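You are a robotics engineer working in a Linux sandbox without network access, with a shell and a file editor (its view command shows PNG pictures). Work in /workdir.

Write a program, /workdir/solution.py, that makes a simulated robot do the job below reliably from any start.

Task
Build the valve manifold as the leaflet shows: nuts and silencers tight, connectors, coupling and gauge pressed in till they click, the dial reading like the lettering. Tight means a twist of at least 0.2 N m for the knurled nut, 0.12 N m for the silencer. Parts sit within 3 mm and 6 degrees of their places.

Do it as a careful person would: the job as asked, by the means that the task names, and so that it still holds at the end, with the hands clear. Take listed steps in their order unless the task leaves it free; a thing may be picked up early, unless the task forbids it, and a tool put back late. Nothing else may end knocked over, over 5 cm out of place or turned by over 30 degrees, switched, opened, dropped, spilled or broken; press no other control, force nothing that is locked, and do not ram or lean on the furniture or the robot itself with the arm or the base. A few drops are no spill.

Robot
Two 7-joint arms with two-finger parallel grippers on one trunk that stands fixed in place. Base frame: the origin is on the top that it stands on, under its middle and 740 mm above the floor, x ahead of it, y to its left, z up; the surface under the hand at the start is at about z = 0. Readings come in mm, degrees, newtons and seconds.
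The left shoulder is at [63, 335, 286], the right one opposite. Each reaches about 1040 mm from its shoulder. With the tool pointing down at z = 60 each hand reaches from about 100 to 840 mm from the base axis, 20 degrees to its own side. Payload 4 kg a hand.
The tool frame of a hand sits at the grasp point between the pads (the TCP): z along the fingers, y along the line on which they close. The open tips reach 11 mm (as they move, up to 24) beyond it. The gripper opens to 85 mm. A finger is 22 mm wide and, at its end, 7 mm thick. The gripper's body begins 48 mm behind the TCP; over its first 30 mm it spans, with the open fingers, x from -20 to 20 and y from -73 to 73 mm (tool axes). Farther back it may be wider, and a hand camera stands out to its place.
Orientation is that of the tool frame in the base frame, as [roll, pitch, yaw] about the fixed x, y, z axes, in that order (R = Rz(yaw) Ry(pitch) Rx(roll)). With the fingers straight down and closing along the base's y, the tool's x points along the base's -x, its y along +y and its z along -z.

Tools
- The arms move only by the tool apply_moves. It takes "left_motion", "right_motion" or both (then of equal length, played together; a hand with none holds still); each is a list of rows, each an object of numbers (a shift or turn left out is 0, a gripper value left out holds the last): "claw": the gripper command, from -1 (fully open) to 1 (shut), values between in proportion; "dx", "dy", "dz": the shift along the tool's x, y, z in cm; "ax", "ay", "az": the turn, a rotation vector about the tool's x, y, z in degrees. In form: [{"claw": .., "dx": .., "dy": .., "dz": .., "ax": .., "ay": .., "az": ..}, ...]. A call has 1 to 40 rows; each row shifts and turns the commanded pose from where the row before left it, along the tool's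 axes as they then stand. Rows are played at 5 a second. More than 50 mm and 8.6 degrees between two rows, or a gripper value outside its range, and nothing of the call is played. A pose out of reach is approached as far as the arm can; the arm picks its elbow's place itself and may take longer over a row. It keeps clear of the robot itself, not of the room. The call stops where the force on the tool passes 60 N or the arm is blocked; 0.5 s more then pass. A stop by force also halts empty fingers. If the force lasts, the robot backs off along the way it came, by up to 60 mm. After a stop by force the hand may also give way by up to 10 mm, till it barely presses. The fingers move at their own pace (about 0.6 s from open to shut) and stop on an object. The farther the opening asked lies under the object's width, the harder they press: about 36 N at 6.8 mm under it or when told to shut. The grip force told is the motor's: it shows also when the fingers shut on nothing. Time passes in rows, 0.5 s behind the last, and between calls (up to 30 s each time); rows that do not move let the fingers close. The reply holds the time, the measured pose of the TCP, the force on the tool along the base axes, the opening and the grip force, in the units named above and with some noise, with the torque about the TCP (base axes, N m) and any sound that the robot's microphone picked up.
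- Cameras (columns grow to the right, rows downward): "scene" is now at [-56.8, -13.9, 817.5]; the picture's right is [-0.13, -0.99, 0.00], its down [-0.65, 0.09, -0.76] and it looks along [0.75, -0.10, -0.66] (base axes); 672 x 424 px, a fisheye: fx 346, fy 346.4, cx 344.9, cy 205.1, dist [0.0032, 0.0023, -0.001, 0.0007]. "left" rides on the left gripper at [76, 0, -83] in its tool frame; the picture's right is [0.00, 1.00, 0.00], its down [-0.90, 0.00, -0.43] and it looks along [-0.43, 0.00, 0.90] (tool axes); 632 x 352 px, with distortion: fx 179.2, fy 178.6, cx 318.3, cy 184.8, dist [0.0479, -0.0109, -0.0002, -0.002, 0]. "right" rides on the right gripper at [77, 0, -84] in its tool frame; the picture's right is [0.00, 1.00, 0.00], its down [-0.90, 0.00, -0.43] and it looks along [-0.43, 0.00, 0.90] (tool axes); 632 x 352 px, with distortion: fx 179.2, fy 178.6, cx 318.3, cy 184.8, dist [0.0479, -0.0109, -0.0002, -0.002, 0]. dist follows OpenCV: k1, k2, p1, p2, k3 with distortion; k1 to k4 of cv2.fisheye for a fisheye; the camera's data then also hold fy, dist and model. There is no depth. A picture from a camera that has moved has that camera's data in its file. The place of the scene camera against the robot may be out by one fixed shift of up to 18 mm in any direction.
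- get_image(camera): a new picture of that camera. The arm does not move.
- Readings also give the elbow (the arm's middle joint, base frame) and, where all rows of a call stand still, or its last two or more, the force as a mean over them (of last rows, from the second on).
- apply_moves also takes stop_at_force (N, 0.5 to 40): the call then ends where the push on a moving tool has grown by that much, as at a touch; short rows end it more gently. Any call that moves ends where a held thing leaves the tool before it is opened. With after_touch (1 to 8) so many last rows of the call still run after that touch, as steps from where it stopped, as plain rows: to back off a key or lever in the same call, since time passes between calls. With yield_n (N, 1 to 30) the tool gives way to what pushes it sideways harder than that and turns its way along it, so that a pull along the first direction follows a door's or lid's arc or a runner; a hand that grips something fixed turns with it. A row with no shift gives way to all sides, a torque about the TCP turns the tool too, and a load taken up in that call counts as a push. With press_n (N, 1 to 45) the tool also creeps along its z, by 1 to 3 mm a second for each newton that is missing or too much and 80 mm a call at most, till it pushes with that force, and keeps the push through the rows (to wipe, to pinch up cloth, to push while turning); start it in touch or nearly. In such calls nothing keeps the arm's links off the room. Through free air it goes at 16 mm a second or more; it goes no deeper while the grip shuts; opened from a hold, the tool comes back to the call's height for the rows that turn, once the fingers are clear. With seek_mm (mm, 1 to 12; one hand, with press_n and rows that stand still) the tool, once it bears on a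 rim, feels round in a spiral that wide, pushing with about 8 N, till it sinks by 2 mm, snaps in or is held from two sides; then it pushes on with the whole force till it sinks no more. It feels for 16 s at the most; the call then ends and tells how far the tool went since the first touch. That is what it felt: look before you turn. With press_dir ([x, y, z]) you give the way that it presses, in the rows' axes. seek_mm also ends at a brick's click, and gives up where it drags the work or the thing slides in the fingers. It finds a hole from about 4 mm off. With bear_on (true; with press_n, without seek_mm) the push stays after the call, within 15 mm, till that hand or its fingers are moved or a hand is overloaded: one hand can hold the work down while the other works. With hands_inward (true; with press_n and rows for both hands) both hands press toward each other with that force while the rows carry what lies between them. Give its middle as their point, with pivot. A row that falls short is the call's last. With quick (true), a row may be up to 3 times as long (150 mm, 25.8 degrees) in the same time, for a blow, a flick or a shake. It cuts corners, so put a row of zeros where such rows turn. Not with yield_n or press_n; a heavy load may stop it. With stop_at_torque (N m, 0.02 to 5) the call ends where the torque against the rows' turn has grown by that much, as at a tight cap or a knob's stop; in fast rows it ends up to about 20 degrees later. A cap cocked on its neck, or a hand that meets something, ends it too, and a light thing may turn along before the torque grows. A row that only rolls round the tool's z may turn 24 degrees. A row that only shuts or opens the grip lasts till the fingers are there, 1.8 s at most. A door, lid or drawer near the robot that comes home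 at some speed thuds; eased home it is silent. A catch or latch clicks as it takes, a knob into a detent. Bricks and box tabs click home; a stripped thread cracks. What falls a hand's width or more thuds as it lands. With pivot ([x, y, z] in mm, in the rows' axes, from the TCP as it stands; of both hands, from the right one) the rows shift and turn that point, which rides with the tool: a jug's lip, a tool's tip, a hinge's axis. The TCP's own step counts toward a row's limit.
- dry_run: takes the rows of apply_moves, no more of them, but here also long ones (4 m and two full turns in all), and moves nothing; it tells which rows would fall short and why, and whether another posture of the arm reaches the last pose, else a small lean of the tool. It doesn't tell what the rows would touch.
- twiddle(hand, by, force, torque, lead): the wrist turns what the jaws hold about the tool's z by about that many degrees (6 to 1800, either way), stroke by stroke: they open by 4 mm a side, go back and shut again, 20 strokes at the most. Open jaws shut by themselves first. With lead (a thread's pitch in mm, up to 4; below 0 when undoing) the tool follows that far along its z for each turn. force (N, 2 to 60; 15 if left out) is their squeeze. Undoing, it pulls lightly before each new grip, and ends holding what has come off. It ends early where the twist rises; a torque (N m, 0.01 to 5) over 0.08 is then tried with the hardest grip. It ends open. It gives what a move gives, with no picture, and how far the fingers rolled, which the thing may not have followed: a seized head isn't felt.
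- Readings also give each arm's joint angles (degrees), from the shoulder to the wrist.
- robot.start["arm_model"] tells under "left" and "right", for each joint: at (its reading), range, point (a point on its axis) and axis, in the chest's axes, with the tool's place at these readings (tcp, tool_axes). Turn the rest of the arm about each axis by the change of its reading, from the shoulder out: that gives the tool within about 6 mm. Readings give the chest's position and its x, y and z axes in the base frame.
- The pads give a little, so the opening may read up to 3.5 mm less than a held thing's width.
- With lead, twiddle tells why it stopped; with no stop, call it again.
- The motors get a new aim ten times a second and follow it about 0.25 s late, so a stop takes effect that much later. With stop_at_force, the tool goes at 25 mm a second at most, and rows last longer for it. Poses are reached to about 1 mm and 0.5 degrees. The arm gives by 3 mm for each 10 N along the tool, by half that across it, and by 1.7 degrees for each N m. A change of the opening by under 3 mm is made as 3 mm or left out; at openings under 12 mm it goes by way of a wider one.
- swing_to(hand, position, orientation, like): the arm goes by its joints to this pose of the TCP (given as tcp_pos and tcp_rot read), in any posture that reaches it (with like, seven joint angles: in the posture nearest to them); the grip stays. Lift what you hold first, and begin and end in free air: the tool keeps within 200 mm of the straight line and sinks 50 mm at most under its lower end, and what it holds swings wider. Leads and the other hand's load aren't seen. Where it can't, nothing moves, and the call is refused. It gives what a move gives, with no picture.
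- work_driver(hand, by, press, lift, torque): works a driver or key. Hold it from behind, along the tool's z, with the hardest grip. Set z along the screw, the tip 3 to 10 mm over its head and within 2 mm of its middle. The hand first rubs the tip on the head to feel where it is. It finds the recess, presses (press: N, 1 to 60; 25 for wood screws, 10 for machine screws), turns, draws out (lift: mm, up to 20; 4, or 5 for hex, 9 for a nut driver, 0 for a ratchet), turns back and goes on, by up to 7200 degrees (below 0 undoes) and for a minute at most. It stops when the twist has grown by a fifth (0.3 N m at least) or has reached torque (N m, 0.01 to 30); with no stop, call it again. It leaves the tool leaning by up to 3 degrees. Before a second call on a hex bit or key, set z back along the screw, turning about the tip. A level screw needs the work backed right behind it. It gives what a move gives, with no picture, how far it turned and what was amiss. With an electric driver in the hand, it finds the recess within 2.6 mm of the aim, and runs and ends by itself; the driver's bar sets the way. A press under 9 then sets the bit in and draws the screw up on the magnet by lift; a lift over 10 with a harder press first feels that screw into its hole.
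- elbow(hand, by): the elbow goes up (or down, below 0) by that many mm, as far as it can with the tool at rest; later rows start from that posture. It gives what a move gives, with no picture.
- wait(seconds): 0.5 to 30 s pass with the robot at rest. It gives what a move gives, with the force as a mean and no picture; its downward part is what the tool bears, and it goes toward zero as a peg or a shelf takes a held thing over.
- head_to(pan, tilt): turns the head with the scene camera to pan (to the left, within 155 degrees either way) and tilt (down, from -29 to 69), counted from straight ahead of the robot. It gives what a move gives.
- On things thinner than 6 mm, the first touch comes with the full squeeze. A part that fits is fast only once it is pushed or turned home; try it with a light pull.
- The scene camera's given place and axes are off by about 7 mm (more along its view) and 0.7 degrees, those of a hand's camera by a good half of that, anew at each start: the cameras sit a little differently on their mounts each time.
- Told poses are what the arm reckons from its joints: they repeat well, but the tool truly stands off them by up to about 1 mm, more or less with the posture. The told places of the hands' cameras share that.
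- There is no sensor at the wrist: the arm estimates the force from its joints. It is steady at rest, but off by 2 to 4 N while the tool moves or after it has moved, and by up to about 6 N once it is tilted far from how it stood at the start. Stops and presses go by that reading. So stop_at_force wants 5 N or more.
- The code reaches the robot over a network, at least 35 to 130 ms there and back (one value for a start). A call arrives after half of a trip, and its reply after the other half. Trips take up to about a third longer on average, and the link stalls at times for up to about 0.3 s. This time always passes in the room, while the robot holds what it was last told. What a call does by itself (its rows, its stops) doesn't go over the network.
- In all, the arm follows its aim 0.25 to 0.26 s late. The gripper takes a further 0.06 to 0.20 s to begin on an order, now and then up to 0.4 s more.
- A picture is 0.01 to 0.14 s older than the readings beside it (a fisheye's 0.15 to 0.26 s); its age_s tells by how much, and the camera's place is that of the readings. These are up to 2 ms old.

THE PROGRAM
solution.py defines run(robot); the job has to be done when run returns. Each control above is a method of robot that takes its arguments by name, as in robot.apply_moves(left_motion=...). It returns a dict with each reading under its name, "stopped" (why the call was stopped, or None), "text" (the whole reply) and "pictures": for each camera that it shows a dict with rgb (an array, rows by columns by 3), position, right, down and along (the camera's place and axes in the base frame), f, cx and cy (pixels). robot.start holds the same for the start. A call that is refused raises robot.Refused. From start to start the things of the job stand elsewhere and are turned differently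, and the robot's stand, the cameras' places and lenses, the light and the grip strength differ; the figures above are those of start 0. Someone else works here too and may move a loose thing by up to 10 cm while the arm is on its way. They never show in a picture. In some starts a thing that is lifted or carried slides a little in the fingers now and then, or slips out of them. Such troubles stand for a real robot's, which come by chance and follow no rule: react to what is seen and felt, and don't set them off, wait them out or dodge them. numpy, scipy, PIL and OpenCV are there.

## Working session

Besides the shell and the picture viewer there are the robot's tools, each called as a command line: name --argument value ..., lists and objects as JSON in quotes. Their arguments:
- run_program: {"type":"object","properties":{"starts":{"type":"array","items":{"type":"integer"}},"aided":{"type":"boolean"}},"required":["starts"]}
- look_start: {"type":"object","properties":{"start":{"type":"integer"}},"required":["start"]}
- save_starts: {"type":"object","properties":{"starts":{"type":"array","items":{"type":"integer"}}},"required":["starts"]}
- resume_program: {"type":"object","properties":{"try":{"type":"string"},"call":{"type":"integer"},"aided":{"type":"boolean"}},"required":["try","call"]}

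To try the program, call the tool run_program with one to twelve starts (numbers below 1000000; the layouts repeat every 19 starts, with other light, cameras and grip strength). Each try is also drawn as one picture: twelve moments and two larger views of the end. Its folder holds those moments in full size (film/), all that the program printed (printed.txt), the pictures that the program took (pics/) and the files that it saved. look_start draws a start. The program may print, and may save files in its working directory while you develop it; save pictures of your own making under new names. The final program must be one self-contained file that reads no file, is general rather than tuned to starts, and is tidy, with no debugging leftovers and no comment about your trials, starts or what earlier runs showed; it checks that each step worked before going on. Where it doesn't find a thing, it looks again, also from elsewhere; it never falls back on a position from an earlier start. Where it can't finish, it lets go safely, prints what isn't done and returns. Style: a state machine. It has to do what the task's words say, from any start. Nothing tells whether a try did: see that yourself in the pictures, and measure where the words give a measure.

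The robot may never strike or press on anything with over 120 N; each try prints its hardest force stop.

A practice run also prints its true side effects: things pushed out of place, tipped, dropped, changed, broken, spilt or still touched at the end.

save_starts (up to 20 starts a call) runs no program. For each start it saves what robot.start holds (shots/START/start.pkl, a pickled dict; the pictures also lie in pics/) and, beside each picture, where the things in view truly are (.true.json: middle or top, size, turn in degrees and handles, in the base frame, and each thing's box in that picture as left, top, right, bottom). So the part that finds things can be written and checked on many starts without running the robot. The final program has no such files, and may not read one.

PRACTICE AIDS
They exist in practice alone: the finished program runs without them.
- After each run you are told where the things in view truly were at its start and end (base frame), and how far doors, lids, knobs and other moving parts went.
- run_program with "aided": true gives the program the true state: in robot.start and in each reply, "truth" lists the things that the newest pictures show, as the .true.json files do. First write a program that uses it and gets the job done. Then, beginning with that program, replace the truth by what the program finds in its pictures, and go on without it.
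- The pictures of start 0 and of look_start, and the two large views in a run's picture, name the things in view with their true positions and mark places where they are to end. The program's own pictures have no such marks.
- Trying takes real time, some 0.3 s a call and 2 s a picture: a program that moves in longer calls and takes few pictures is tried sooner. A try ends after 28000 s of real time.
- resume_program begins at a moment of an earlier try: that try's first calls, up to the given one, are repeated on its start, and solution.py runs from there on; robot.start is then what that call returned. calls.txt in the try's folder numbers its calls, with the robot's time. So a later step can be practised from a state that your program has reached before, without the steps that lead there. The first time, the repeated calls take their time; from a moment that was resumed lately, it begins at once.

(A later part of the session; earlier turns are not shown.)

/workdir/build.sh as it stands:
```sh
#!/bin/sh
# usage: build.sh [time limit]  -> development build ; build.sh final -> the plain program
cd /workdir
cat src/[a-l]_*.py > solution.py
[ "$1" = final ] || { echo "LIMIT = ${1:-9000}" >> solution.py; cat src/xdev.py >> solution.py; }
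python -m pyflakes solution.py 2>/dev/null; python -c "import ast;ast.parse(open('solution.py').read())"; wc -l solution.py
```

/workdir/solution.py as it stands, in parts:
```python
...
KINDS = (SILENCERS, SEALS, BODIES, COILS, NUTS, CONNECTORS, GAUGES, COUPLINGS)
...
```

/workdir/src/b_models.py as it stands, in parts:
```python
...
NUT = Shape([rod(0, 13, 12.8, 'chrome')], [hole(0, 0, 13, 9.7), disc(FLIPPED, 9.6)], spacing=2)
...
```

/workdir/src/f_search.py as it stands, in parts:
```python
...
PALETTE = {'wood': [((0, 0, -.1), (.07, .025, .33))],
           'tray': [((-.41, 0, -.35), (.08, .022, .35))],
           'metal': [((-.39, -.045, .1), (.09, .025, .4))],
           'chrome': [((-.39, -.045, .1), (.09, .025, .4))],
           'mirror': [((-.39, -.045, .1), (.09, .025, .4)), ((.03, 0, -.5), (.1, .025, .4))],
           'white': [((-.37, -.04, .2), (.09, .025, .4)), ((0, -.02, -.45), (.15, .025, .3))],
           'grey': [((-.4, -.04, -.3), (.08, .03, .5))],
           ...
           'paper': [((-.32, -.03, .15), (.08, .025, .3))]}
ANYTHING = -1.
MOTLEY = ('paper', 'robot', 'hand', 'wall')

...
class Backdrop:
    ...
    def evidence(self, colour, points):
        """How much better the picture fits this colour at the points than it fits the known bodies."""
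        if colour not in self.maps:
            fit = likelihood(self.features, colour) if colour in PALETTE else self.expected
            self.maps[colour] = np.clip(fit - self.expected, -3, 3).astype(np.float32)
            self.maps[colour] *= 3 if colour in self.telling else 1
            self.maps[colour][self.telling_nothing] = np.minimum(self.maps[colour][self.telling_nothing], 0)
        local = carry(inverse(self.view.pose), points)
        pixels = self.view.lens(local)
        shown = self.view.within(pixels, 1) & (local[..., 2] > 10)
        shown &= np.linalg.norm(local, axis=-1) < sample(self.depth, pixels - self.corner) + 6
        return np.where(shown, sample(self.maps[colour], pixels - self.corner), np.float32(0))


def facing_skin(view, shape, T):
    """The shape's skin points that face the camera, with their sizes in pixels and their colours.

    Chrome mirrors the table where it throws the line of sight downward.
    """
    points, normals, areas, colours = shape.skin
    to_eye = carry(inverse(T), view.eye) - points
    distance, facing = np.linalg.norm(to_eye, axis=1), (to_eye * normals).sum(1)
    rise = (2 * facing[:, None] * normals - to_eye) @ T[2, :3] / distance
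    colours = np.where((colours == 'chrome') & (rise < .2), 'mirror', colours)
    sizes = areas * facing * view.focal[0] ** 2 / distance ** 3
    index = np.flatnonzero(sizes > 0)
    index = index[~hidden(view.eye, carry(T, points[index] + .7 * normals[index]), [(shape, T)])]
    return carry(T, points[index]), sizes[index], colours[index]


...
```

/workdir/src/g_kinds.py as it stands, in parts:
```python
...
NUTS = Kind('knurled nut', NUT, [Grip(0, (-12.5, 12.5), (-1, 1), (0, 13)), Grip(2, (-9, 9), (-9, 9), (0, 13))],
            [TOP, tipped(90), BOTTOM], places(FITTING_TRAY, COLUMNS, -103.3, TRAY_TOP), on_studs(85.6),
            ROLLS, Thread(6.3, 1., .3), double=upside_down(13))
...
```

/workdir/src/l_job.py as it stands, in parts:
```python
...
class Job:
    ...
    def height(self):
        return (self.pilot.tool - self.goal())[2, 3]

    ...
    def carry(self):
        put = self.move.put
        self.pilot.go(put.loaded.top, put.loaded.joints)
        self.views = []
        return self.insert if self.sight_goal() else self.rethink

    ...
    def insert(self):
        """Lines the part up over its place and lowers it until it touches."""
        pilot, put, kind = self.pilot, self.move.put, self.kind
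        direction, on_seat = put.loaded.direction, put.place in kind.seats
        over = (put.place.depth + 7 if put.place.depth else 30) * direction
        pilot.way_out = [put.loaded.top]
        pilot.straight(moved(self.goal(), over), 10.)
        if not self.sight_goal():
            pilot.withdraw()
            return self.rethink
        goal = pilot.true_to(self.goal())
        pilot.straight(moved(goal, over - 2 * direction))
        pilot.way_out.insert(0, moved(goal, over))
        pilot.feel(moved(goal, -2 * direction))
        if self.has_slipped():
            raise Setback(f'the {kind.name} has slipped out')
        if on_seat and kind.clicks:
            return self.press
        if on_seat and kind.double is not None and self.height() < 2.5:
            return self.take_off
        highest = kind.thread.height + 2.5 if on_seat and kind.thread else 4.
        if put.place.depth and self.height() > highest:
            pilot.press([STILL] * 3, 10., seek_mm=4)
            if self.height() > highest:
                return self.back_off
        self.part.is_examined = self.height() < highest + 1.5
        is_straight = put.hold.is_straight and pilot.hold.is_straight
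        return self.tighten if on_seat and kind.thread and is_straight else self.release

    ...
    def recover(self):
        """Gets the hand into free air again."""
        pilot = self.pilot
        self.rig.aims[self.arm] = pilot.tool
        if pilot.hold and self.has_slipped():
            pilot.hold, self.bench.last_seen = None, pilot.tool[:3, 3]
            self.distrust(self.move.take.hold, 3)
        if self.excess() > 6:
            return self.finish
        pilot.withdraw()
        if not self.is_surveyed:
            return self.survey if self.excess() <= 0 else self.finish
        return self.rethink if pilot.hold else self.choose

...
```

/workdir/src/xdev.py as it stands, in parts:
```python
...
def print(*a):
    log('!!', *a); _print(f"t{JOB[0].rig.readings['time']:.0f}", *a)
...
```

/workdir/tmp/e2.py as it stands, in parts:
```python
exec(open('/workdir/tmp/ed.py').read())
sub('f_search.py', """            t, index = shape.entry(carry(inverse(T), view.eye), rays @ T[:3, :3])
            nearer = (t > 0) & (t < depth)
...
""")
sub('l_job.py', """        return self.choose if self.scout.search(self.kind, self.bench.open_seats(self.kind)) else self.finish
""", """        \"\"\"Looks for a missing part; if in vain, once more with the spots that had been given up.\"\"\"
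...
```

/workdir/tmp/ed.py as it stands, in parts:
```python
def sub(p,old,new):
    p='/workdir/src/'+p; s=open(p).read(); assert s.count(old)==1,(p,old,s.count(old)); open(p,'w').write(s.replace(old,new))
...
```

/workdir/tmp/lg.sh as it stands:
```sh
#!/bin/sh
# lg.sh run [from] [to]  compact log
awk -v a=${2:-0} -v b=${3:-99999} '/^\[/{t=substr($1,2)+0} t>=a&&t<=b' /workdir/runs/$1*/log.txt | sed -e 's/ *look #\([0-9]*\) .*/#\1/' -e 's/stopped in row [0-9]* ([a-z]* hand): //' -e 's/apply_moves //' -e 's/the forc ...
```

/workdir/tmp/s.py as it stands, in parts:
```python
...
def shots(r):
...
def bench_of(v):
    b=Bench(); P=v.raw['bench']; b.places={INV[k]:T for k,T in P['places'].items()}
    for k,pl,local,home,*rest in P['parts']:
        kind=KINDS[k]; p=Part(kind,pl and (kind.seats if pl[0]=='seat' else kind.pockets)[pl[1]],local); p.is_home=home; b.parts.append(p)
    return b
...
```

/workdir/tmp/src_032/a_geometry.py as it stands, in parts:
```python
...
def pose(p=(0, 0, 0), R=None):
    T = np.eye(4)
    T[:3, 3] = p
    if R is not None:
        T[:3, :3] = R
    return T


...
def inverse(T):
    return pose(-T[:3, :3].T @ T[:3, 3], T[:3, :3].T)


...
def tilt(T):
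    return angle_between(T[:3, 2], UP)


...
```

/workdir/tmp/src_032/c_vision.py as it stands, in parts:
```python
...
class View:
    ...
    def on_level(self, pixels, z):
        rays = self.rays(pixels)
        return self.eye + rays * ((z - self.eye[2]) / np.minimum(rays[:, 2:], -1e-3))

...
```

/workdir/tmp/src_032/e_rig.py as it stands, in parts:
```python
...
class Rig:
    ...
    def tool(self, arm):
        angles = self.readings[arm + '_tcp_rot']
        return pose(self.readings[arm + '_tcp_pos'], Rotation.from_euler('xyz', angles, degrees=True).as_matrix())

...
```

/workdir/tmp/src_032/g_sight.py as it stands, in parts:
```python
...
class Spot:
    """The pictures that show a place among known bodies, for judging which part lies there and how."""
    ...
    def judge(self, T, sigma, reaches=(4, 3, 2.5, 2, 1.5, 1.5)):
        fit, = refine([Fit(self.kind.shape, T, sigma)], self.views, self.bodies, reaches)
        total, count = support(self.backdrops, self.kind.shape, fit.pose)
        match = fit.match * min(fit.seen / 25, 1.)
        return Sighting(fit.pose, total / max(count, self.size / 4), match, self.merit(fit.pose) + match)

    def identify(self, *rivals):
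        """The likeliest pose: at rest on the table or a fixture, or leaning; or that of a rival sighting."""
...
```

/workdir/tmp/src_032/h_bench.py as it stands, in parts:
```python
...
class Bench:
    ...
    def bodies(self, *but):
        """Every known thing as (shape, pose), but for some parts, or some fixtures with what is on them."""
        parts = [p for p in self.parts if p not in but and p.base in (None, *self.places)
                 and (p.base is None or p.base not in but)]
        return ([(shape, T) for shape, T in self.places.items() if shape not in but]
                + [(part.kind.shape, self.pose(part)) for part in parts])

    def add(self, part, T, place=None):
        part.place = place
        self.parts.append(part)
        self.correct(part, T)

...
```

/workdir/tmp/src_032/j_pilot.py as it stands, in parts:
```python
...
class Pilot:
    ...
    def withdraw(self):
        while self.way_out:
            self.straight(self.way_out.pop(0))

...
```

```bash
cd /workdir; for s in 212 213 214 215; do echo == $s; W=300 tmp/lg.sh 033_start$s 60 700 | grep -E "PLAN|insert|take_off|REACHED|Setback|examine|search|rethink|look_again" | cut -c1-250; done
```

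```text
== 212
[87s choose| PLAN right c28 w25 table | lean15v sl0 op14 at[223. -440. 35.] | lean15v sl0 op14 at[400. -100. 13.] cpu13
[141s insert|#15| hold [0.1 0. 0. -0.1 0. 0. ] TRUE[-0.2 0.2 -0.1] tilt 0/180| feel short2.9 miss[0.1 0.5] h0.3
[153s choose| PLAN right c99 w25 table | lean60^ sl0 op14 at[400. -100. 13.] | lean30v sl0 op14 at[400. -106. 13.] cpu76
[209s insert|#20| hold [0 -0.1 0.1 -0.1 -1.1 0 ] TRUE[-0.2 -0.7 0.3] tilt 89/89| c91 z29.4 w24.8 stop:force | feel short1.7 miss[1.2 0.3] h-0.0
[222s choose| PLAN right c46 w25 pocket | lean45^ sl0 op14 at[400. -106. 13.] | lean45v sl0 op14 at[222. -439. 22.] cpu2
[235s examine|#24|#25
[247s search|#26|#27| identify knurled nut c1.5 m0.88 M2.02 p[346.9 -78.1 12.9] yaw1.3 tilt90.0| identify knurled nut c1.0 m0.22 M1.13 p[354.3 -203.2 42.8] yaw30.5 tilt128.6| add knurled nut p[346.9 -78.1 12.9] yaw1.3 tilt90.0 loose
[260s examine|#28|#29| identify knurled nut c1.3 m0.95 M2.17 p[347.2 -78.3 12.9] yaw1.2 tilt89.1| add knurled nut p[347.2 -78.3 12.9] yaw1.2 tilt89.1 loose
[274s choose| PLAN right c82 w25 pocket | lean45^ sl9 op14 at[347. -78. 13.] | lean45v sl0 op14 at[222. -439. 22.] cpu2
[309s insert|#33| hold [0.1 -0.2 0 -0.5 0.3 0. ] TRUE[-1.1 0 -0.3] tilt 1/0| refit tings m0.74 d[-0.2 0. 0. ]| c149 z49.0 w25.2 stop:force | feel short1.9 miss[0.7 0.7] h0.1
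[328s choose| PLAN right c27 w25 seat | lean15v sl0 op14 at[224. -439. 22.] | lean15v sl0 op14 at[276. -179. 86.] cpu1
[349s insert|#40| hold [-0.1 -0.4 0 -0.1 0.1 0. ] TRUE[-0.7 -0.6 0. ] tilt 1/0| c181 z119.3 w25.5 stop:force | feel short9.6 miss[-0.1 0.1] h7.7
[357s choose| PLAN right c1 w25 seat | lean0^ sl0 op14 arc[0, 168] at[276. -179. 86.] | lean0^ sl0 op14 arc[0, 168] at[276. -179. 86.] cpu1
[364s grasp| feel short-0.2 miss[0.1 0.2] | grip 26.9|REACHED THE THREAD 7.169426421951712
== 213
[81s choose| PLAN left c23 w25 table | lean15v sl0 op14 at[198. 158. 35.] | lean15v sl0 op14 at[120. -160. 13.] cpu15
[129s insert|#15| hold [-0.1 -0.1 0 0. 0.3 0 ] TRUE[0.2 -1.1 0.6] tilt 0/180| feel short1.6 miss[-0.1 -0.1] h-0.3
[141s choose| PLAN left c131 w25 table | lean60^ sl0 op14 at[120. -160. 13.] | lean30v sl0 op14 at[403. 474. 13.] cpu81
[197s insert|#20| hold [0 0.2 0.1 0.1 -0.8 0. ] TRUE[0.3 0. -0.4] tilt 90/89| feel short2.1 miss[0 0.2] h-0.4
[209s choose| PLAN left c46 w25 pocket | lean45^ sl0 op14 at[403. 474. 13.] | lean45v sl0 op14 at[198. 158. 22.] cpu2
[241s insert|#25| hold [0.3 0 0.1 -0.1 -0.1 0. ] TRUE[-1.5 -0.8 0.4] tilt 180/0| feel short2.6 miss[-0.2 -0.4] h0.1
[264s choose| PLAN left c45 w25 seat | lean4v sl0 op14 at[197. 157. 23.] | lean4v sl0 op14 arc[0, 168] at[368. 325. 86.] cpu1
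[291s insert|#32| hold [0.3 0.5 0.1 0.1 -0.3 0 ] TRUE[1.2 -1.2 -0.1] tilt 180/0| feel short0.3 miss[0 0.4] h-1.8
[296s take_off| grip 26.8
[300s rethink
[325s search|#33|#34| identify knurled nut c2.6 m0.99 M3.67 p[120.3 -159.4 13. ] yaw180.0 tilt180.0| identify knurled nut c0.5 m0.32 M0.86 p[149.7 -20.6 22.2] yaw54.8 tilt131.2| add knurled nut p[120.3 -159.4 0. ] yaw180.0 tilt0.0 loose
[333s examine|#35|#36| identify knurled nut c2.2 m0.92 M3.52 p[120.2 -159.2 -0.2] yaw-0.4 tilt0.8| add knurled nut p[120.2 -159.2 -0.2] yaw-0.4 tilt0.8 loose
[348s choose| PLAN left c12 w25 seat | lean1^ sl0 op14 at[120. -159. 0] | lean0v sl0 op14 arc[0, 168] at[425. 330. 86.] cpu1
[358s choose| PLAN left c38 w25 seat | lean51^ sl5 op14 at[122. -177. 10.] | lean0v sl0 op14 arc[0, 168] at[368. 326. 86.] cpu1
[370s examine|#40|#41
[388s search|#42|#43| identify knurled nut c2.5 m0.83 M3.57 p[182.2 -143.5 0 ] yaw0.1 tilt0.0| identify knurled nut c-0.0 m0.33 M0.07 p[223.3 -80.9 9.9] yaw23.7 tilt50.0| identify knurled nut c0.7 m0.26 M0.99 p[121.8 -324.1 9.9] yaw131.5 tilt50.0| ad
[400s examine|#44|#45| identify knurled nut c2.2 m0.92 M3.49 p[181.6 -143.8 0 ] yaw-0.1 tilt0.0| add knurled nut p[181.6 -143.8 0 ] yaw-0.1 tilt0.0 loose
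[413s choose| PLAN left c10 w25 seat | lean0v sl0 op14 at[182. -144. 0] | lean0v sl0 op14 arc[0, 168] at[368. 326. 86.] cpu1
[435s insert|#49| hold [-0.1 -0.2 0 0. 0 0 ] TRUE[0.3 -0.9 0.6] tilt 180/0| c233 z119.4 w24.7 stop:force | feel short11.9 miss[0.2 -0.1] h9.5| c234 {'press_n': 10.0, 'seek_mm': 4} z107.1 w24.7 stop:it sank and bears again, or is held from | pressed h
== 214
[100s choose| PLAN right c41 w25 table | lean30v sl0 op14 at[170. -311. 35.] | lean30v sl0 op14 at[340. -60. 13.] cpu9
[157s insert|#15| hold [0.1 -0.2 0 0 -0.4 0. ] TRUE[2. -1.7 0.3] tilt 0/180| feel short1.8 miss[0.2 -0.3] h-0.4
[169s choose| PLAN right c122 w25 table | lean60^ sl0 op14 at[340. -60. 13.] | lean30v sl0 op14 at[340. -66. 13.] cpu92
[228s insert|#20| hold [0.2 -0.2 0.1 0. -0.5 0. ] TRUE[0.9 -2. 0.6] tilt 90/89| feel short0.7 miss[0.3 -0.2] h-1.0
[240s choose| PLAN right c52 w25 pocket | lean45^ sl0 op14 at[340. -66. 13.] | lean45v sl0 op14 at[171. -311. 22.] cpu2
[272s insert|#25| hold [-0.3 0.3 -0.1 0.3 0.2 0 ] TRUE[-0.3 0.4 -0.4] tilt 179/0| refit tings m0.76 d[0. 0. 0]| c120 z47.9 w24.7 stop:force | feel short2.5 miss[-0.5 -0.3] h0.8
[291s choose| PLAN right c34 w25 seat | lean30v sl0 op14 at[170. -311. 22.] | lean30v sl0 op14 at[275. 78. 86.] cpu2
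[318s insert|#32| hold [-0.3 0.2 -0.1 -0.1 -0.1 0. ] TRUE[-0.2 -2.1 0.7] tilt 180/0| feel short0.7 miss[0.7 0.8] h-1.5
[323s take_off| grip 24.7
[327s rethink
[335s insert|#34| hold [-0.2 -0.2 -0.1 -0.1 -0.5 0. ] TRUE[1. 0.2 -0.1] tilt 180/180| c165 z26.9 w24.7 stop:force | feel short2.3 miss[-0.4 -0.2] h-0.1
[348s choose| PLAN right c123 w25 table | lean60^ sl0 op14 at[340. -60. 13.] | lean30v sl0 op14 at[340. -66. 13.] cpu94
[410s insert|#39| hold [0.3 -0.1 0.1 -0.1 -0.4 0 ] TRUE[0.3 -0.8 0 ] tilt 88/90| c193 z29.9 w24.7 stop:force | feel short1.9 miss[-0.2 0.1] h-0.4
[423s choose| PLAN right c52 w25 pocket | lean45^ sl0 op14 at[340. -66. 13.] | lean45v sl0 op14 at[171. -311. 22.] cpu2
[455s insert|#44| hold [-0.3 0.3 -0.1 0.1 0.4 0 ] TRUE[-0.2 0.6 -0.6] tilt 1/1| refit tings m0.76 d[0.1 0.1 -0.1]| c221 z48.2 w24.7 stop:force | feel short2.4 miss[0.2 0.5] h0.5
[475s choose| PLAN right c34 w25 seat | lean30v sl0 op14 at[170. -310. 22.] | lean30v sl0 op14 at[276. 79. 86.] cpu3
[504s insert|#51| hold [0.4 0.3 0.2 0.3 -1.2 0 ] TRUE[0.4 -2.1 1. ] tilt 3/1| c254 z120.7 w24.7 stop:force | feel short9.6 miss[0.4 1. ] h7.2
[514s choose| PLAN right c2 w25 seat | lean0^ sl0 op14 arc[0, 168] at[276. 78. 86.] | lean0^ sl0 op14 arc[0, 168] at[276. 78. 86.] cpu1
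[524s grasp| feel short0.0 miss[0.2 0.1] | grip 27.0|REACHED THE THREAD 7.818100102843431
== 215
[85s choose| PLAN left c24 w25 table | lean15v sl0 op14 at[199. 168. 35.] | lean15v sl0 op14 at[300. 280. 13.] cpu13
[134s insert|#15| hold [-0.2 0.2 0 -0.1 0.2 0. ] TRUE[0.3 0.7 0.4] tilt 0/180| c65 z27.8 w26.8 stop:force | feel short2.0 miss[0. 0.5] h-0.0
[146s choose| PLAN left c115 w25 table | lean45^ sl0 op14 at[300. 280. 13.] | lean45v sl0 op14 at[297. 406. 13.] cpu63
[206s insert|#20| hold [0.2 -0.3 0. -0.1 0.7 0. ] TRUE[0.1 -0.9 0.5] tilt 90/91| c93 z27.7 w26.8 stop:force | feel short2.3 miss[-0.4 0.2] h0.4
[218s choose| PLAN left c57 w25 pocket | lean30v sl0 op14 at[297. 406. 13.] | lean60^ sl0 op14 at[199. 168. 22.] cpu2
[226s choose| PLAN left c82 w25 table | lean20^ sl0 op14 at[301. 403. 17.] | lean45v sl0 op14 at[297. 406. 13.] cpu54
[268s choose| PLAN left c67 w25 pocket | lean30v sl5 op14 at[299. 406. 13.] | lean60^ sl0 op14 at[199. 168. 22.] cpu2
[310s insert|#27| hold [-0.2 0.1 -0.1 -0.1 -0.3 0 ] TRUE[1.1 -1.1 0.8] tilt 179/1| feel short0.8 miss[0.2 -0.3] h-0.7
[322s choose| PLAN right c46 w25 seat | lean0^ sl0 op14 at[199. 170. 23.] | lean0v sl0 op14 arc[0, 168] at[460. 243. 86.] cpu1
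[391s insert|#36| hold [-0.2 0.4 -0.1 0.3 0.2 0. ] TRUE[0.1 -1. -0.9] tilt 180/0| feel short0.6 miss[0.6 0.5] h-1.3
[396s take_off| grip 24.8
[400s rethink
[406s insert|#38| hold [0.2 -0.1 0.1 -0.2 0.2 0 ] TRUE[-0.2 -1. -0.6] tilt 180/180| feel short3.1 miss[0.2 -0.3] h0.9
[417s choose| PLAN left c141 w25 table | lean60^ sl0 op14 at[320. 240. 13.] | lean30v sl0 op14 at[300. 406. 13.] cpu66
[482s insert|#43| hold [0.1 -0.2 0.1 0.3 -0.8 0. ] TRUE[-0.6 -0.6 0 ] tilt 90/89| c214 z29.9 w24.8 stop:force | feel short2.3 miss[0.1 0.1] h0.2
[494s choose| PLAN left c62 w25 pocket | lean30v sl0 op14 at[300. 406. 13.] | lean60^ sl0 op14 at[200. 169. 22.] cpu3
[531s insert|#48| hold [0 -0.3 0 -0.1 -0.2 0 ] TRUE[0.9 -1.4 -0.3] tilt 0/0| c243 z46.2 w24.8 stop:force | feel short2.2 miss[0.6 0.9] h0.3
[542s choose| PLAN right c47 w25 seat | lean0v sl0 op14 at[200. 170. 22.] | lean0v sl0 op14 arc[0, 168] at[461. 244. 86.] cpu2
[573s insert|#53| hold [0 -0.2 0 -0.1 0.2 0. ] TRUE[-0.2 -0.9 -0.2] tilt 0/0| c270 z118.1 w24.8 stop:force | feel short10.4 miss[-0.3 -0.3] h8.2|REACHED THE THREAD 8.18727093413446
```

```bash
cd /workdir; W=420 tmp/lg.sh 033_start213 290 460 | cut -c1-420; W=300 tmp/lg.sh 033_start215 205 270
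```

```text
[291s insert|#32| hold [0.3 0.5 0.1 0.1 -0.3 0 ] TRUE[1.2 -1.2 -0.1] tilt 180/0| feel short0.3 miss[0 0.4] h-1.8
[296s take_off| grip 26.8
[296s back_off
[300s rethink
[300s let_go| c160 z24.8 w26.0 stop:force | feel short24.8 miss[-1.3 0.9] h-49.4
[325s search|#33|#34| identify knurled nut c2.6 m0.99 M3.67 p[120.3 -159.4 13. ] yaw180.0 tilt180.0| identify knurled nut c0.5 m0.32 M0.86 p[149.7 -20.6 22.2] yaw54.8 tilt131.2| add knurled nut p[120.3 -159.4 0. ] yaw180.0 tilt0.0 loose
[333s examine|#35|#36| identify knurled nut c2.2 m0.92 M3.52 p[120.2 -159.2 -0.2] yaw-0.4 tilt0.8| add knurled nut p[120.2 -159.2 -0.2] yaw-0.4 tilt0.8 loose
[348s choose| PLAN left c12 w25 seat | lean1^ sl0 op14 at[120. -159. 0] | lean0v sl0 op14 arc[0, 168] at[425. 330. 86.] cpu1
[348s approach|#37| part c2.5 m0.84 [0.1 -0.1 0. 0 0. 0. ]|#38| part c-0.6 m0.41 [0. 0. 0 0 0. 0.]| identify knurled nut c0.9 m0.41 M1.58 p[121.6 -177.2 10. ] yaw126.9 tilt50.5
[358s choose| PLAN left c38 w25 seat | lean51^ sl5 op14 at[122. -177. 10.] | lean0v sl0 op14 arc[0, 168] at[368. 326. 86.] cpu1
[358s approach|#39| part c-0.6 m0.10 [0. 0. 0 0 0. 0]| identify knurled nut c1.2 m0.34 M1.41 p[122.9 -148.1 14.9] yaw-86.5 tilt95.8
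[370s examine|#40|#41
[388s search|#42|#43| identify knurled nut c2.5 m0.83 M3.57 p[182.2 -143.5 0 ] yaw0.1 tilt0.0| identify knurled nut c-0.0 m0.33 M0.07 p[223.3 -80.9 9.9] yaw23.7 tilt50.0| identify knurled nut c0.7 m0.26 M0.99 p[121.8 -324.1 9.9] yaw131.5 tilt50.0| add knurled nut p[182.2 -143.5 0 ] yaw0.1 tilt0.0 loose
[400s examine|#44|#45| identify knurled nut c2.2 m0.92 M3.49 p[181.6 -143.8 0 ] yaw-0.1 tilt0.0| add knurled nut p[181.6 -143.8 0 ] yaw-0.1 tilt0.0 loose
[413s choose| PLAN left c10 w25 seat | lean0v sl0 op14 at[182. -144. 0] | lean0v sl0 op14 arc[0, 168] at[368. 326. 86.] cpu1
[413s approach|#46| part c2.5 m0.78 [0.1 -0.1 0. 0 0. 0. ]|#47| part c1.9 m0.81 [0. -0.1 0. 0 0 0.1]
[421s grasp| feel short-0.4 miss[0.1 0.3] | grip 24.7
[430s carry|#48| hold [0.7 -0.4 0.2 0 -0.2 0. ] TRUE[0.9 -0.5 0.6] tilt 180/0
[435s insert|#49| hold [-0.1 -0.2 0 0. 0 0 ] TRUE[0.3 -0.9 0.6] tilt 180/0| c233 z119.4 w24.7 stop:force | feel short11.9 miss[0.2 -0.1] h9.5| c234 {'press_n': 10.0, 'seek_mm': 4} z107.1 w24.7 stop:it sank and bears again, or is held from | pressed h-2.8 off[-0.5 -0.7]|REACHED THE THREAD -2.809456194586545
[446s release| add knurled nut p[368.1 325.5 85.6] yaw109.8 tilt0.0 placed|#50
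[451s finish|!! Not done: 3 x knurled nut|END 455.1
[206s insert|#20| hold [0.2 -0.3 0. -0.1 0.7 0. ] TRUE[0.1 -0.9 0.5] tilt 90/91| c93 z27.7 w26.8 stop:force | feel short2.3 miss[-0.4 0.2] h0.4
[213s release| add knurled nut p[296.8 405.6 12.9] yaw-150.0 tilt90.0 loose|#21
[218s choose| PLAN left c57 w25 pocket | lean30v sl0 op14 at[297. 406. 13.] | lean60^ sl0 op14 at[199. 168. 22.] cpu2
[218s approach|#22| part c0.4 m0.93 [-2.3 0. 1.6 0. -0.9 0. ]| identify knurled nut c1.0 m0.79 M1.82 p[304.6 398.9 5.4] yaw-132.5 tilt25.0
[226s choose| PLAN left c82 w25 table | lean20^ sl0 op14 at[301. 403. 17.] | lean45v sl0 op14 at[297. 406. 13.] cpu54
[226s approach|#23| part c-0.4 m0.60 [-0.9 0.4 -0.2 0.1 -0.3 0. ]| identify knurled nut c1.5 m0.96 M2.13 p[299.4 406.4 12.6] yaw31.2 tilt89.4
[268s choose| PLAN left c67 w25 pocket | lean30v sl5 op14 at[299. 406. 13.] | lean60^ sl0 op14 at[199. 168. 22.] cpu2
[268s approach|#24| part c0.5 m0.90 [0.1 0 0.6 0.1 0.7 0 ]|#25| part c0.7 m0.92 [0.1 0 -0.4 0 -0.3 0. ]
```

```bash
cd /workdir; cat > tmp/e1.py <<'E'
exec(open('/workdir/tmp/ed.py').read())
sub('f_search.py',"""           'chrome': [((-.39, -.045, .1), (.09, .025, .4))],
           'mirror': [((-.39, -.045, .1), (.09, .025, .4)), ((.03, 0, -.5), (.1, .025, .4))],
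""","")
sub('f_search.py',"ANYTHING = -1.\n","PALETTE.update(chrome=PALETTE['metal'], mirror=PALETTE['metal'])\nANYTHING = -1.\n")
sub('f_search.py',"np.clip(fit - self.expected, -3, 3).astype(np.float32)","np.clip(fit - self.expected, -.1 if colour == 'mirror' else -3, 3).astype(np.float32)")
sub('f_search.py',"Chrome mirrors the table where it throws the line of sight downward.","Where chrome throws the line of sight downward, it mirrors the table and may show any colour.")
sub('l_job.py','''        if on_seat and kind.double is not None and self.height() < 2.5:
            return self.take_off
''','')
sub('l_job.py','''                return self.back_off
        self.part.is_examined =''','''                return self.back_off
        if on_seat and kind.double is not None and self.height() < 2.5:
            return self.take_off
        self.part.is_examined =''')
sub('l_job.py','''        pilot.hold, self.bench.last_seen = None, pilot.tool[:3, 3]
        pilot.withdraw()
        return self.choose
''','''        self.bench.add(self.part, pilot.tool @ inverse(pilot.hold.tool))
        pilot.hold, self.part.is_examined = None, False
        pilot.withdraw()
        return self.choose
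''')
E
python tmp/e1.py; cat >> tmp/q2.py <<'E'
for run,ids in (('033_start213',(37,38,39)),('033_start215',(22,23,24,25)),('033_start214',(21,22,23))):
  S=shots(run)
  for i in ids:
    v=S[i]; b=bench_of(v); parts=[p for p in b.parts if p.kind is NUTS and not p.place]
    if not parts: continue
    part=parts[0]; T=b.pose(part)
    sp=Spot(NUTS,carry(T,NUT.middle),[v],b.bodies(part)); s=sp.judge(T,on_level(2.5,4)); s2=sp.identify(s)
    print(run,i,[(round(q.colour,2),round(q.match,2),round(q.merit,2),q.is_sure,round(tilt(q.pose)),carry(q.pose,NUT.middle).round()) for q in (s,s2)],[(t['centre'],t['tilt']) for t in v.raw['truth'] if 'nut' in t['name'] and t['centre'][2]<20])
E
time python tmp/q2.py
```

```text
(118, 119) [('knurled nut', array([326.02,  -7.15,  12.88]), 90, 71)] 1.7
    1.72 0.81 2.07 True
(120, 121) [('knurled nut', array([326.61,  -6.44,  13.86]), 89, 63)] 1.1
    1.44 0.87 2.07 True
(133, 134) [('knurled nut', array([326.43,  -6.75,  12.64]), 89, -116)] 1.1
    0.71 0.75 1.44 True
(137, 138) [('knurled nut', array([326.55,  -6.44,  13.18]), 90, 63)] 1.2
    0.7 0.81 1.48 True
(141, 142) [('knurled nut', array([326.29,  -6.  ,  13.  ]), 87, 64)] 1.1
    0.68 0.78 1.43 True
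0.3081386358340842 0.7778367808888006 True
(136, 137) [('knurled nut', array([ 203.99, -366.67,   28.35]), 0), ('knurled nut', array([ 208.14, -462.28,   28.34]), 0)]
(140, 141) [('knurled nut', array([ 230.99, -353.1 ,   28.35]), 0), ('knurled nut', array([ 208.17, -462.11,   28.34]), 0)]
(56, 57) []
(77, 78) []
(23, 24) []
033_start213 37 [(np.float64(2.5), np.float64(0.84), np.float64(3.7), np.True_, 1, array([ 120., -159.,    6.])), (np.float64(2.5), np.float64(0.84), np.float64(3.7), np.True_, 1, array([ 120., -159.,    6.]))] [([120.0, -160.0, 7.0], 180)]
033_start213 38 [(np.float64(-2.43), np.float64(0.1), np.float64(-2.73), np.False_, 1, array([ 121., -158.,    6.])), (np.float64(-0.36), np.float64(0.2), np.float64(-0.19), np.False_, 130, array([ 105., -171.,   14.]))] [([182.0, -145.0, 7.0], 180)]
033_start213 39 [(np.float64(-0.16), np.float64(0.12), np.float64(-0.06), np.False_, 51, array([ 125., -174.,   14.])), (np.float64(1.22), np.float64(0.34), np.float64(1.41), np.False_, 96, array([ 116., -149.,   14.]))] [([182.0, -145.0, 7.0], 180)]
033_start215 22 [(np.float64(-0.44), np.float64(0.93), np.float64(0.44), np.True_, 90, array([303., 400.,  13.])), (np.float64(-0.44), np.float64(0.93), np.float64(0.44), np.True_, 90, array([303., 400.,  13.]))] [([303.0, 401.0, 13.0], 90)]
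033_start215 23 [(np.float64(-0.47), np.float64(0.65), np.float64(0.11), np.True_, 155, array([303., 402.,  11.])), (np.float64(1.71), np.float64(0.94), np.float64(2.11), np.True_, 81, array([304., 399.,  14.]))] [([303.0, 401.0, 13.0], 90)]
033_start215 24 [(np.float64(-0.31), np.float64(0.9), np.float64(0.55), np.True_, 89, array([303., 400.,  13.])), (np.float64(-0.31), np.float64(0.9), np.float64(0.55), np.True_, 89, array([303., 400.,  13.]))] [([303.0, 401.0, 13.0], 90)]
033_start215 25 [(np.float64(-0.16), np.float64(0.93), np.float64(0.74), np.True_, 89, array([302., 401.,  13.])), (np.float64(-0.16), np.float64(0.93), np.float64(0.74), np.True_, 89, array([302., 401.,  13.]))] [([303.0, 401.0, 13.0], 90)]
033_start214 21 [(np.float64(-0.17), np.float64(0.84), np.float64(0.64), np.True_, 90, array([339., -61.,  13.])), (np.float64(-0.16), np.float64(0.9), np.float64(0.71), np.True_, 90, array([339., -62.,  13.]))] [([341.0, -62.0, 13.0], 90)]
033_start214 22 [(np.float64(1.89), np.float64(0.78), np.float64(2.16), np.True_, 90, array([339., -62.,  13.])), (np.float64(1.9), np.float64(0.78), np.float64(2.17), np.True_, 90, array([339., -62.,  13.]))] [([341.0, -62.0, 13.0], 90)]
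033_start214 23 [(np.float64(1.82), np.float64(0.92), np.float64(2.29), np.True_, 90, array([339., -61.,  13.])), (np.float64(1.82), np.float64(0.93), np.float64(2.29), np.True_, 90, array([339., -61.,  13.]))] [([341.0, -62.0, 13.0], 90)]
real	0m28.969s
user	0m37.987s
sys	0m0.853s
```

```bash
cd /workdir; sed -i 's/(rise < .2)/(rise < .45)/' src/f_search.py; python tmp/q2.py | sed 's/np.float64//g; s/np\.//g; s/array//g' | cut -c1-200; ./build.sh final; awk 'length>120{print FILENAME": "FNR}' solution.py; python -m pyflakes solution.py; grep -n "^import\|^from" solution.py; grep -n -i "start [0-9]\|trial\|debug\|TODO\|open(" solution.py; head -30 solution.py
```

```text
(118, 119) [('knurled nut', ([326.02,  -7.15,  12.88]), 90, 71)] 1.8
    1.72 0.81 2.07 True
(120, 121) [('knurled nut', ([325.39,  -6.51,  12.88]), 90, -102)] 3.5
    1.5 0.55 1.8 True
(133, 134) [('knurled nut', ([326.35,  -5.99,  12.52]), 89, -115)] 1.2
    0.73 0.75 1.45 True
(137, 138) [('knurled nut', ([326.45,  -6.39,  12.65]), 90, -116)] 1.3
    0.66 0.8 1.44 True
(141, 142) [('knurled nut', ([326.49,  -6.76,  12.88]), 90, -114)] 1.3
    0.6 0.77 1.35 True
0.31166024138817955 0.7778367808888006 True
(136, 137) [('knurled nut', ([ 203.99, -366.67,   28.34]), 0), ('knurled nut', ([ 208.14, -462.28,   28.34]), 0)]
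(140, 141) [('knurled nut', ([ 230.99, -353.1 ,   28.35]), 0), ('knurled nut', ([ 208.17, -462.11,   28.34]), 0)]
(56, 57) []
(77, 78) []
(23, 24) []
033_start213 37 [((2.5), (0.84), (3.7), True_, 1, ([ 120., -159.,    6.])), ((2.5), (0.84), (3.7), True_, 1, ([ 120., -159.,    6.]))] [([120.0, -160.0, 7.0], 180)]
033_start213 38 [((-2.43), (0.1), (-2.73), False_, 1, ([ 121., -158.,    6.])), ((-0.36), (0.39), (-0.0), False_, 25, ([ 105., -174.,   11.]))] [([182.0, -145.0, 7.0], 180)]
033_start213 39 [((-0.16), (0.12), (-0.06), False_, 51, ([ 125., -174.,   14.])), ((1.22), (0.34), (1.41), False_, 96, ([ 116., -149.,   14.]))] [([182.0, -145.0, 7.0], 180)]
033_start215 22 [((-0.32), (0.93), (0.58), True_, 90, ([303., 400.,  13.])), ((-0.31), (0.93), (0.59), True_, 90, ([303., 400.,  13.]))] [([303.0, 401.0, 13.0], 90)]
033_start215 23 [((-0.47), (0.65), (0.11), True_, 155, ([303., 402.,  11.])), ((1.25), (0.85), (1.83), True_, 90, ([303., 401.,  13.]))] [([303.0, 401.0, 13.0], 90)]
033_start215 24 [((-0.17), (0.9), (0.72), True_, 89, ([303., 400.,  13.])), ((-0.17), (0.9), (0.72), True_, 89, ([303., 400.,  13.]))] [([303.0, 401.0, 13.0], 90)]
033_start215 25 [((-0.1), (0.93), (0.81), True_, 89, ([302., 401.,  13.])), ((-0.1), (0.93), (0.81), True_, 89, ([302., 401.,  13.]))] [([303.0, 401.0, 13.0], 90)]
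033_start214 21 [((-0.11), (0.84), (0.71), True_, 90, ([339., -61.,  13.])), ((-0.12), (0.88), (0.74), True_, 90, ([339., -62.,  13.]))] [([341.0, -62.0, 13.0], 90)]
033_start214 22 [((1.89), (0.78), (2.16), True_, 90, ([339., -62.,  13.])), ((1.9), (0.78), (2.17), True_, 90, ([339., -62.,  13.]))] [([341.0, -62.0, 13.0], 90)]
033_start214 23 [((1.82), (0.92), (2.29), True_, 90, ([339., -61.,  13.])), ((1.82), (0.93), (2.29), True_, 90, ([339., -61.,  13.]))] [([341.0, -62.0, 13.0], 90)]
2738 solution.py
8:import collections
9:import functools
10:import itertools
11:import math
13:import cv2
14:import numpy as np
15:from scipy.optimize import least_squares
16:from scipy.sparse.csgraph import dijkstra
17:from scipy.spatial.transform import Rotation
1832:    def to_the_open(self, arm, sources, limit):
"""Builds the valve manifold of the leaflet.

Every thing of the job has a model, which is fitted to the cameras' pictures; that gives its pose. A planner picks, for
the next part, an arm and a hold that serve both to take it up and to put it on its seat, by way of a pocket or the
table if no single hold will do. The state machine at the end of the file (Job) carries the moves out, fastens the
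parts, checks each of them by feel, sound and sight, and looks for those that have moved or slipped away.
"""
import collections
import functools
import itertools
import math

import cv2
import numpy as np
from scipy.optimize import least_squares
from scipy.sparse.csgraph import dijkstra
from scipy.spatial.transform import Rotation

# ---------------------------------------------------------------------------
# Poses: 4 x 4 matrices, millimetres and degrees
# ---------------------------------------------------------------------------

UP = np.array([0., 0., 1.])
HERE = np.eye(4)
ARMS = ('left', 'right')


def vec(*v):
    return np.array(v, float)
python3.13: No module named pyflakes
```

```bash
cd /workdir; sed -i 's/(rise < .45)/(rise < .3)/' src/f_search.py; ./build.sh final; cat > tmp/unused.py <<'E'
import ast,collections,re,builtins
s=open('/workdir/solution.py').read(); t=ast.parse(s)
words=collections.Counter(re.findall(r'[A-Za-z_]\w*',s))
names=set()
for n in ast.walk(t):
    if isinstance(n,(ast.FunctionDef,ast.ClassDef)): names.add(n.name)
    elif isinstance(n,ast.Name) and isinstance(n.ctx,ast.Store): names.add(n.id)
    elif isinstance(n,ast.Attribute) and isinstance(n.ctx,ast.Store): names.add(n.attr)
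    elif isinstance(n,ast.arg): names.add(n.arg)
    elif isinstance(n,ast.alias): names.add(n.name)
print('once:',[n for n in names if words[n]==1])
print('undefined:',{n.id for n in ast.walk(t) if isinstance(n,ast.Name) and n.id not in names and not hasattr(builtins,n.id)})
E
python tmp/unused.py; python -c "
exec(open('solution.py').read()); print([ (k.name,k.is_round) for k in KINDS])"; cp -r src tmp/src_034; cp solution.py tmp/final_034.py
```

```text
2738 solution.py
once: ['numpy']
undefined: {'trouble', 'refusal', 'np'}
[('silencer', True), ('seal plate', False), ('valve body', False), ('coil', False), ('knurled nut', True), ('connector', False), ('gauge', True), ('coupling', True)]
```

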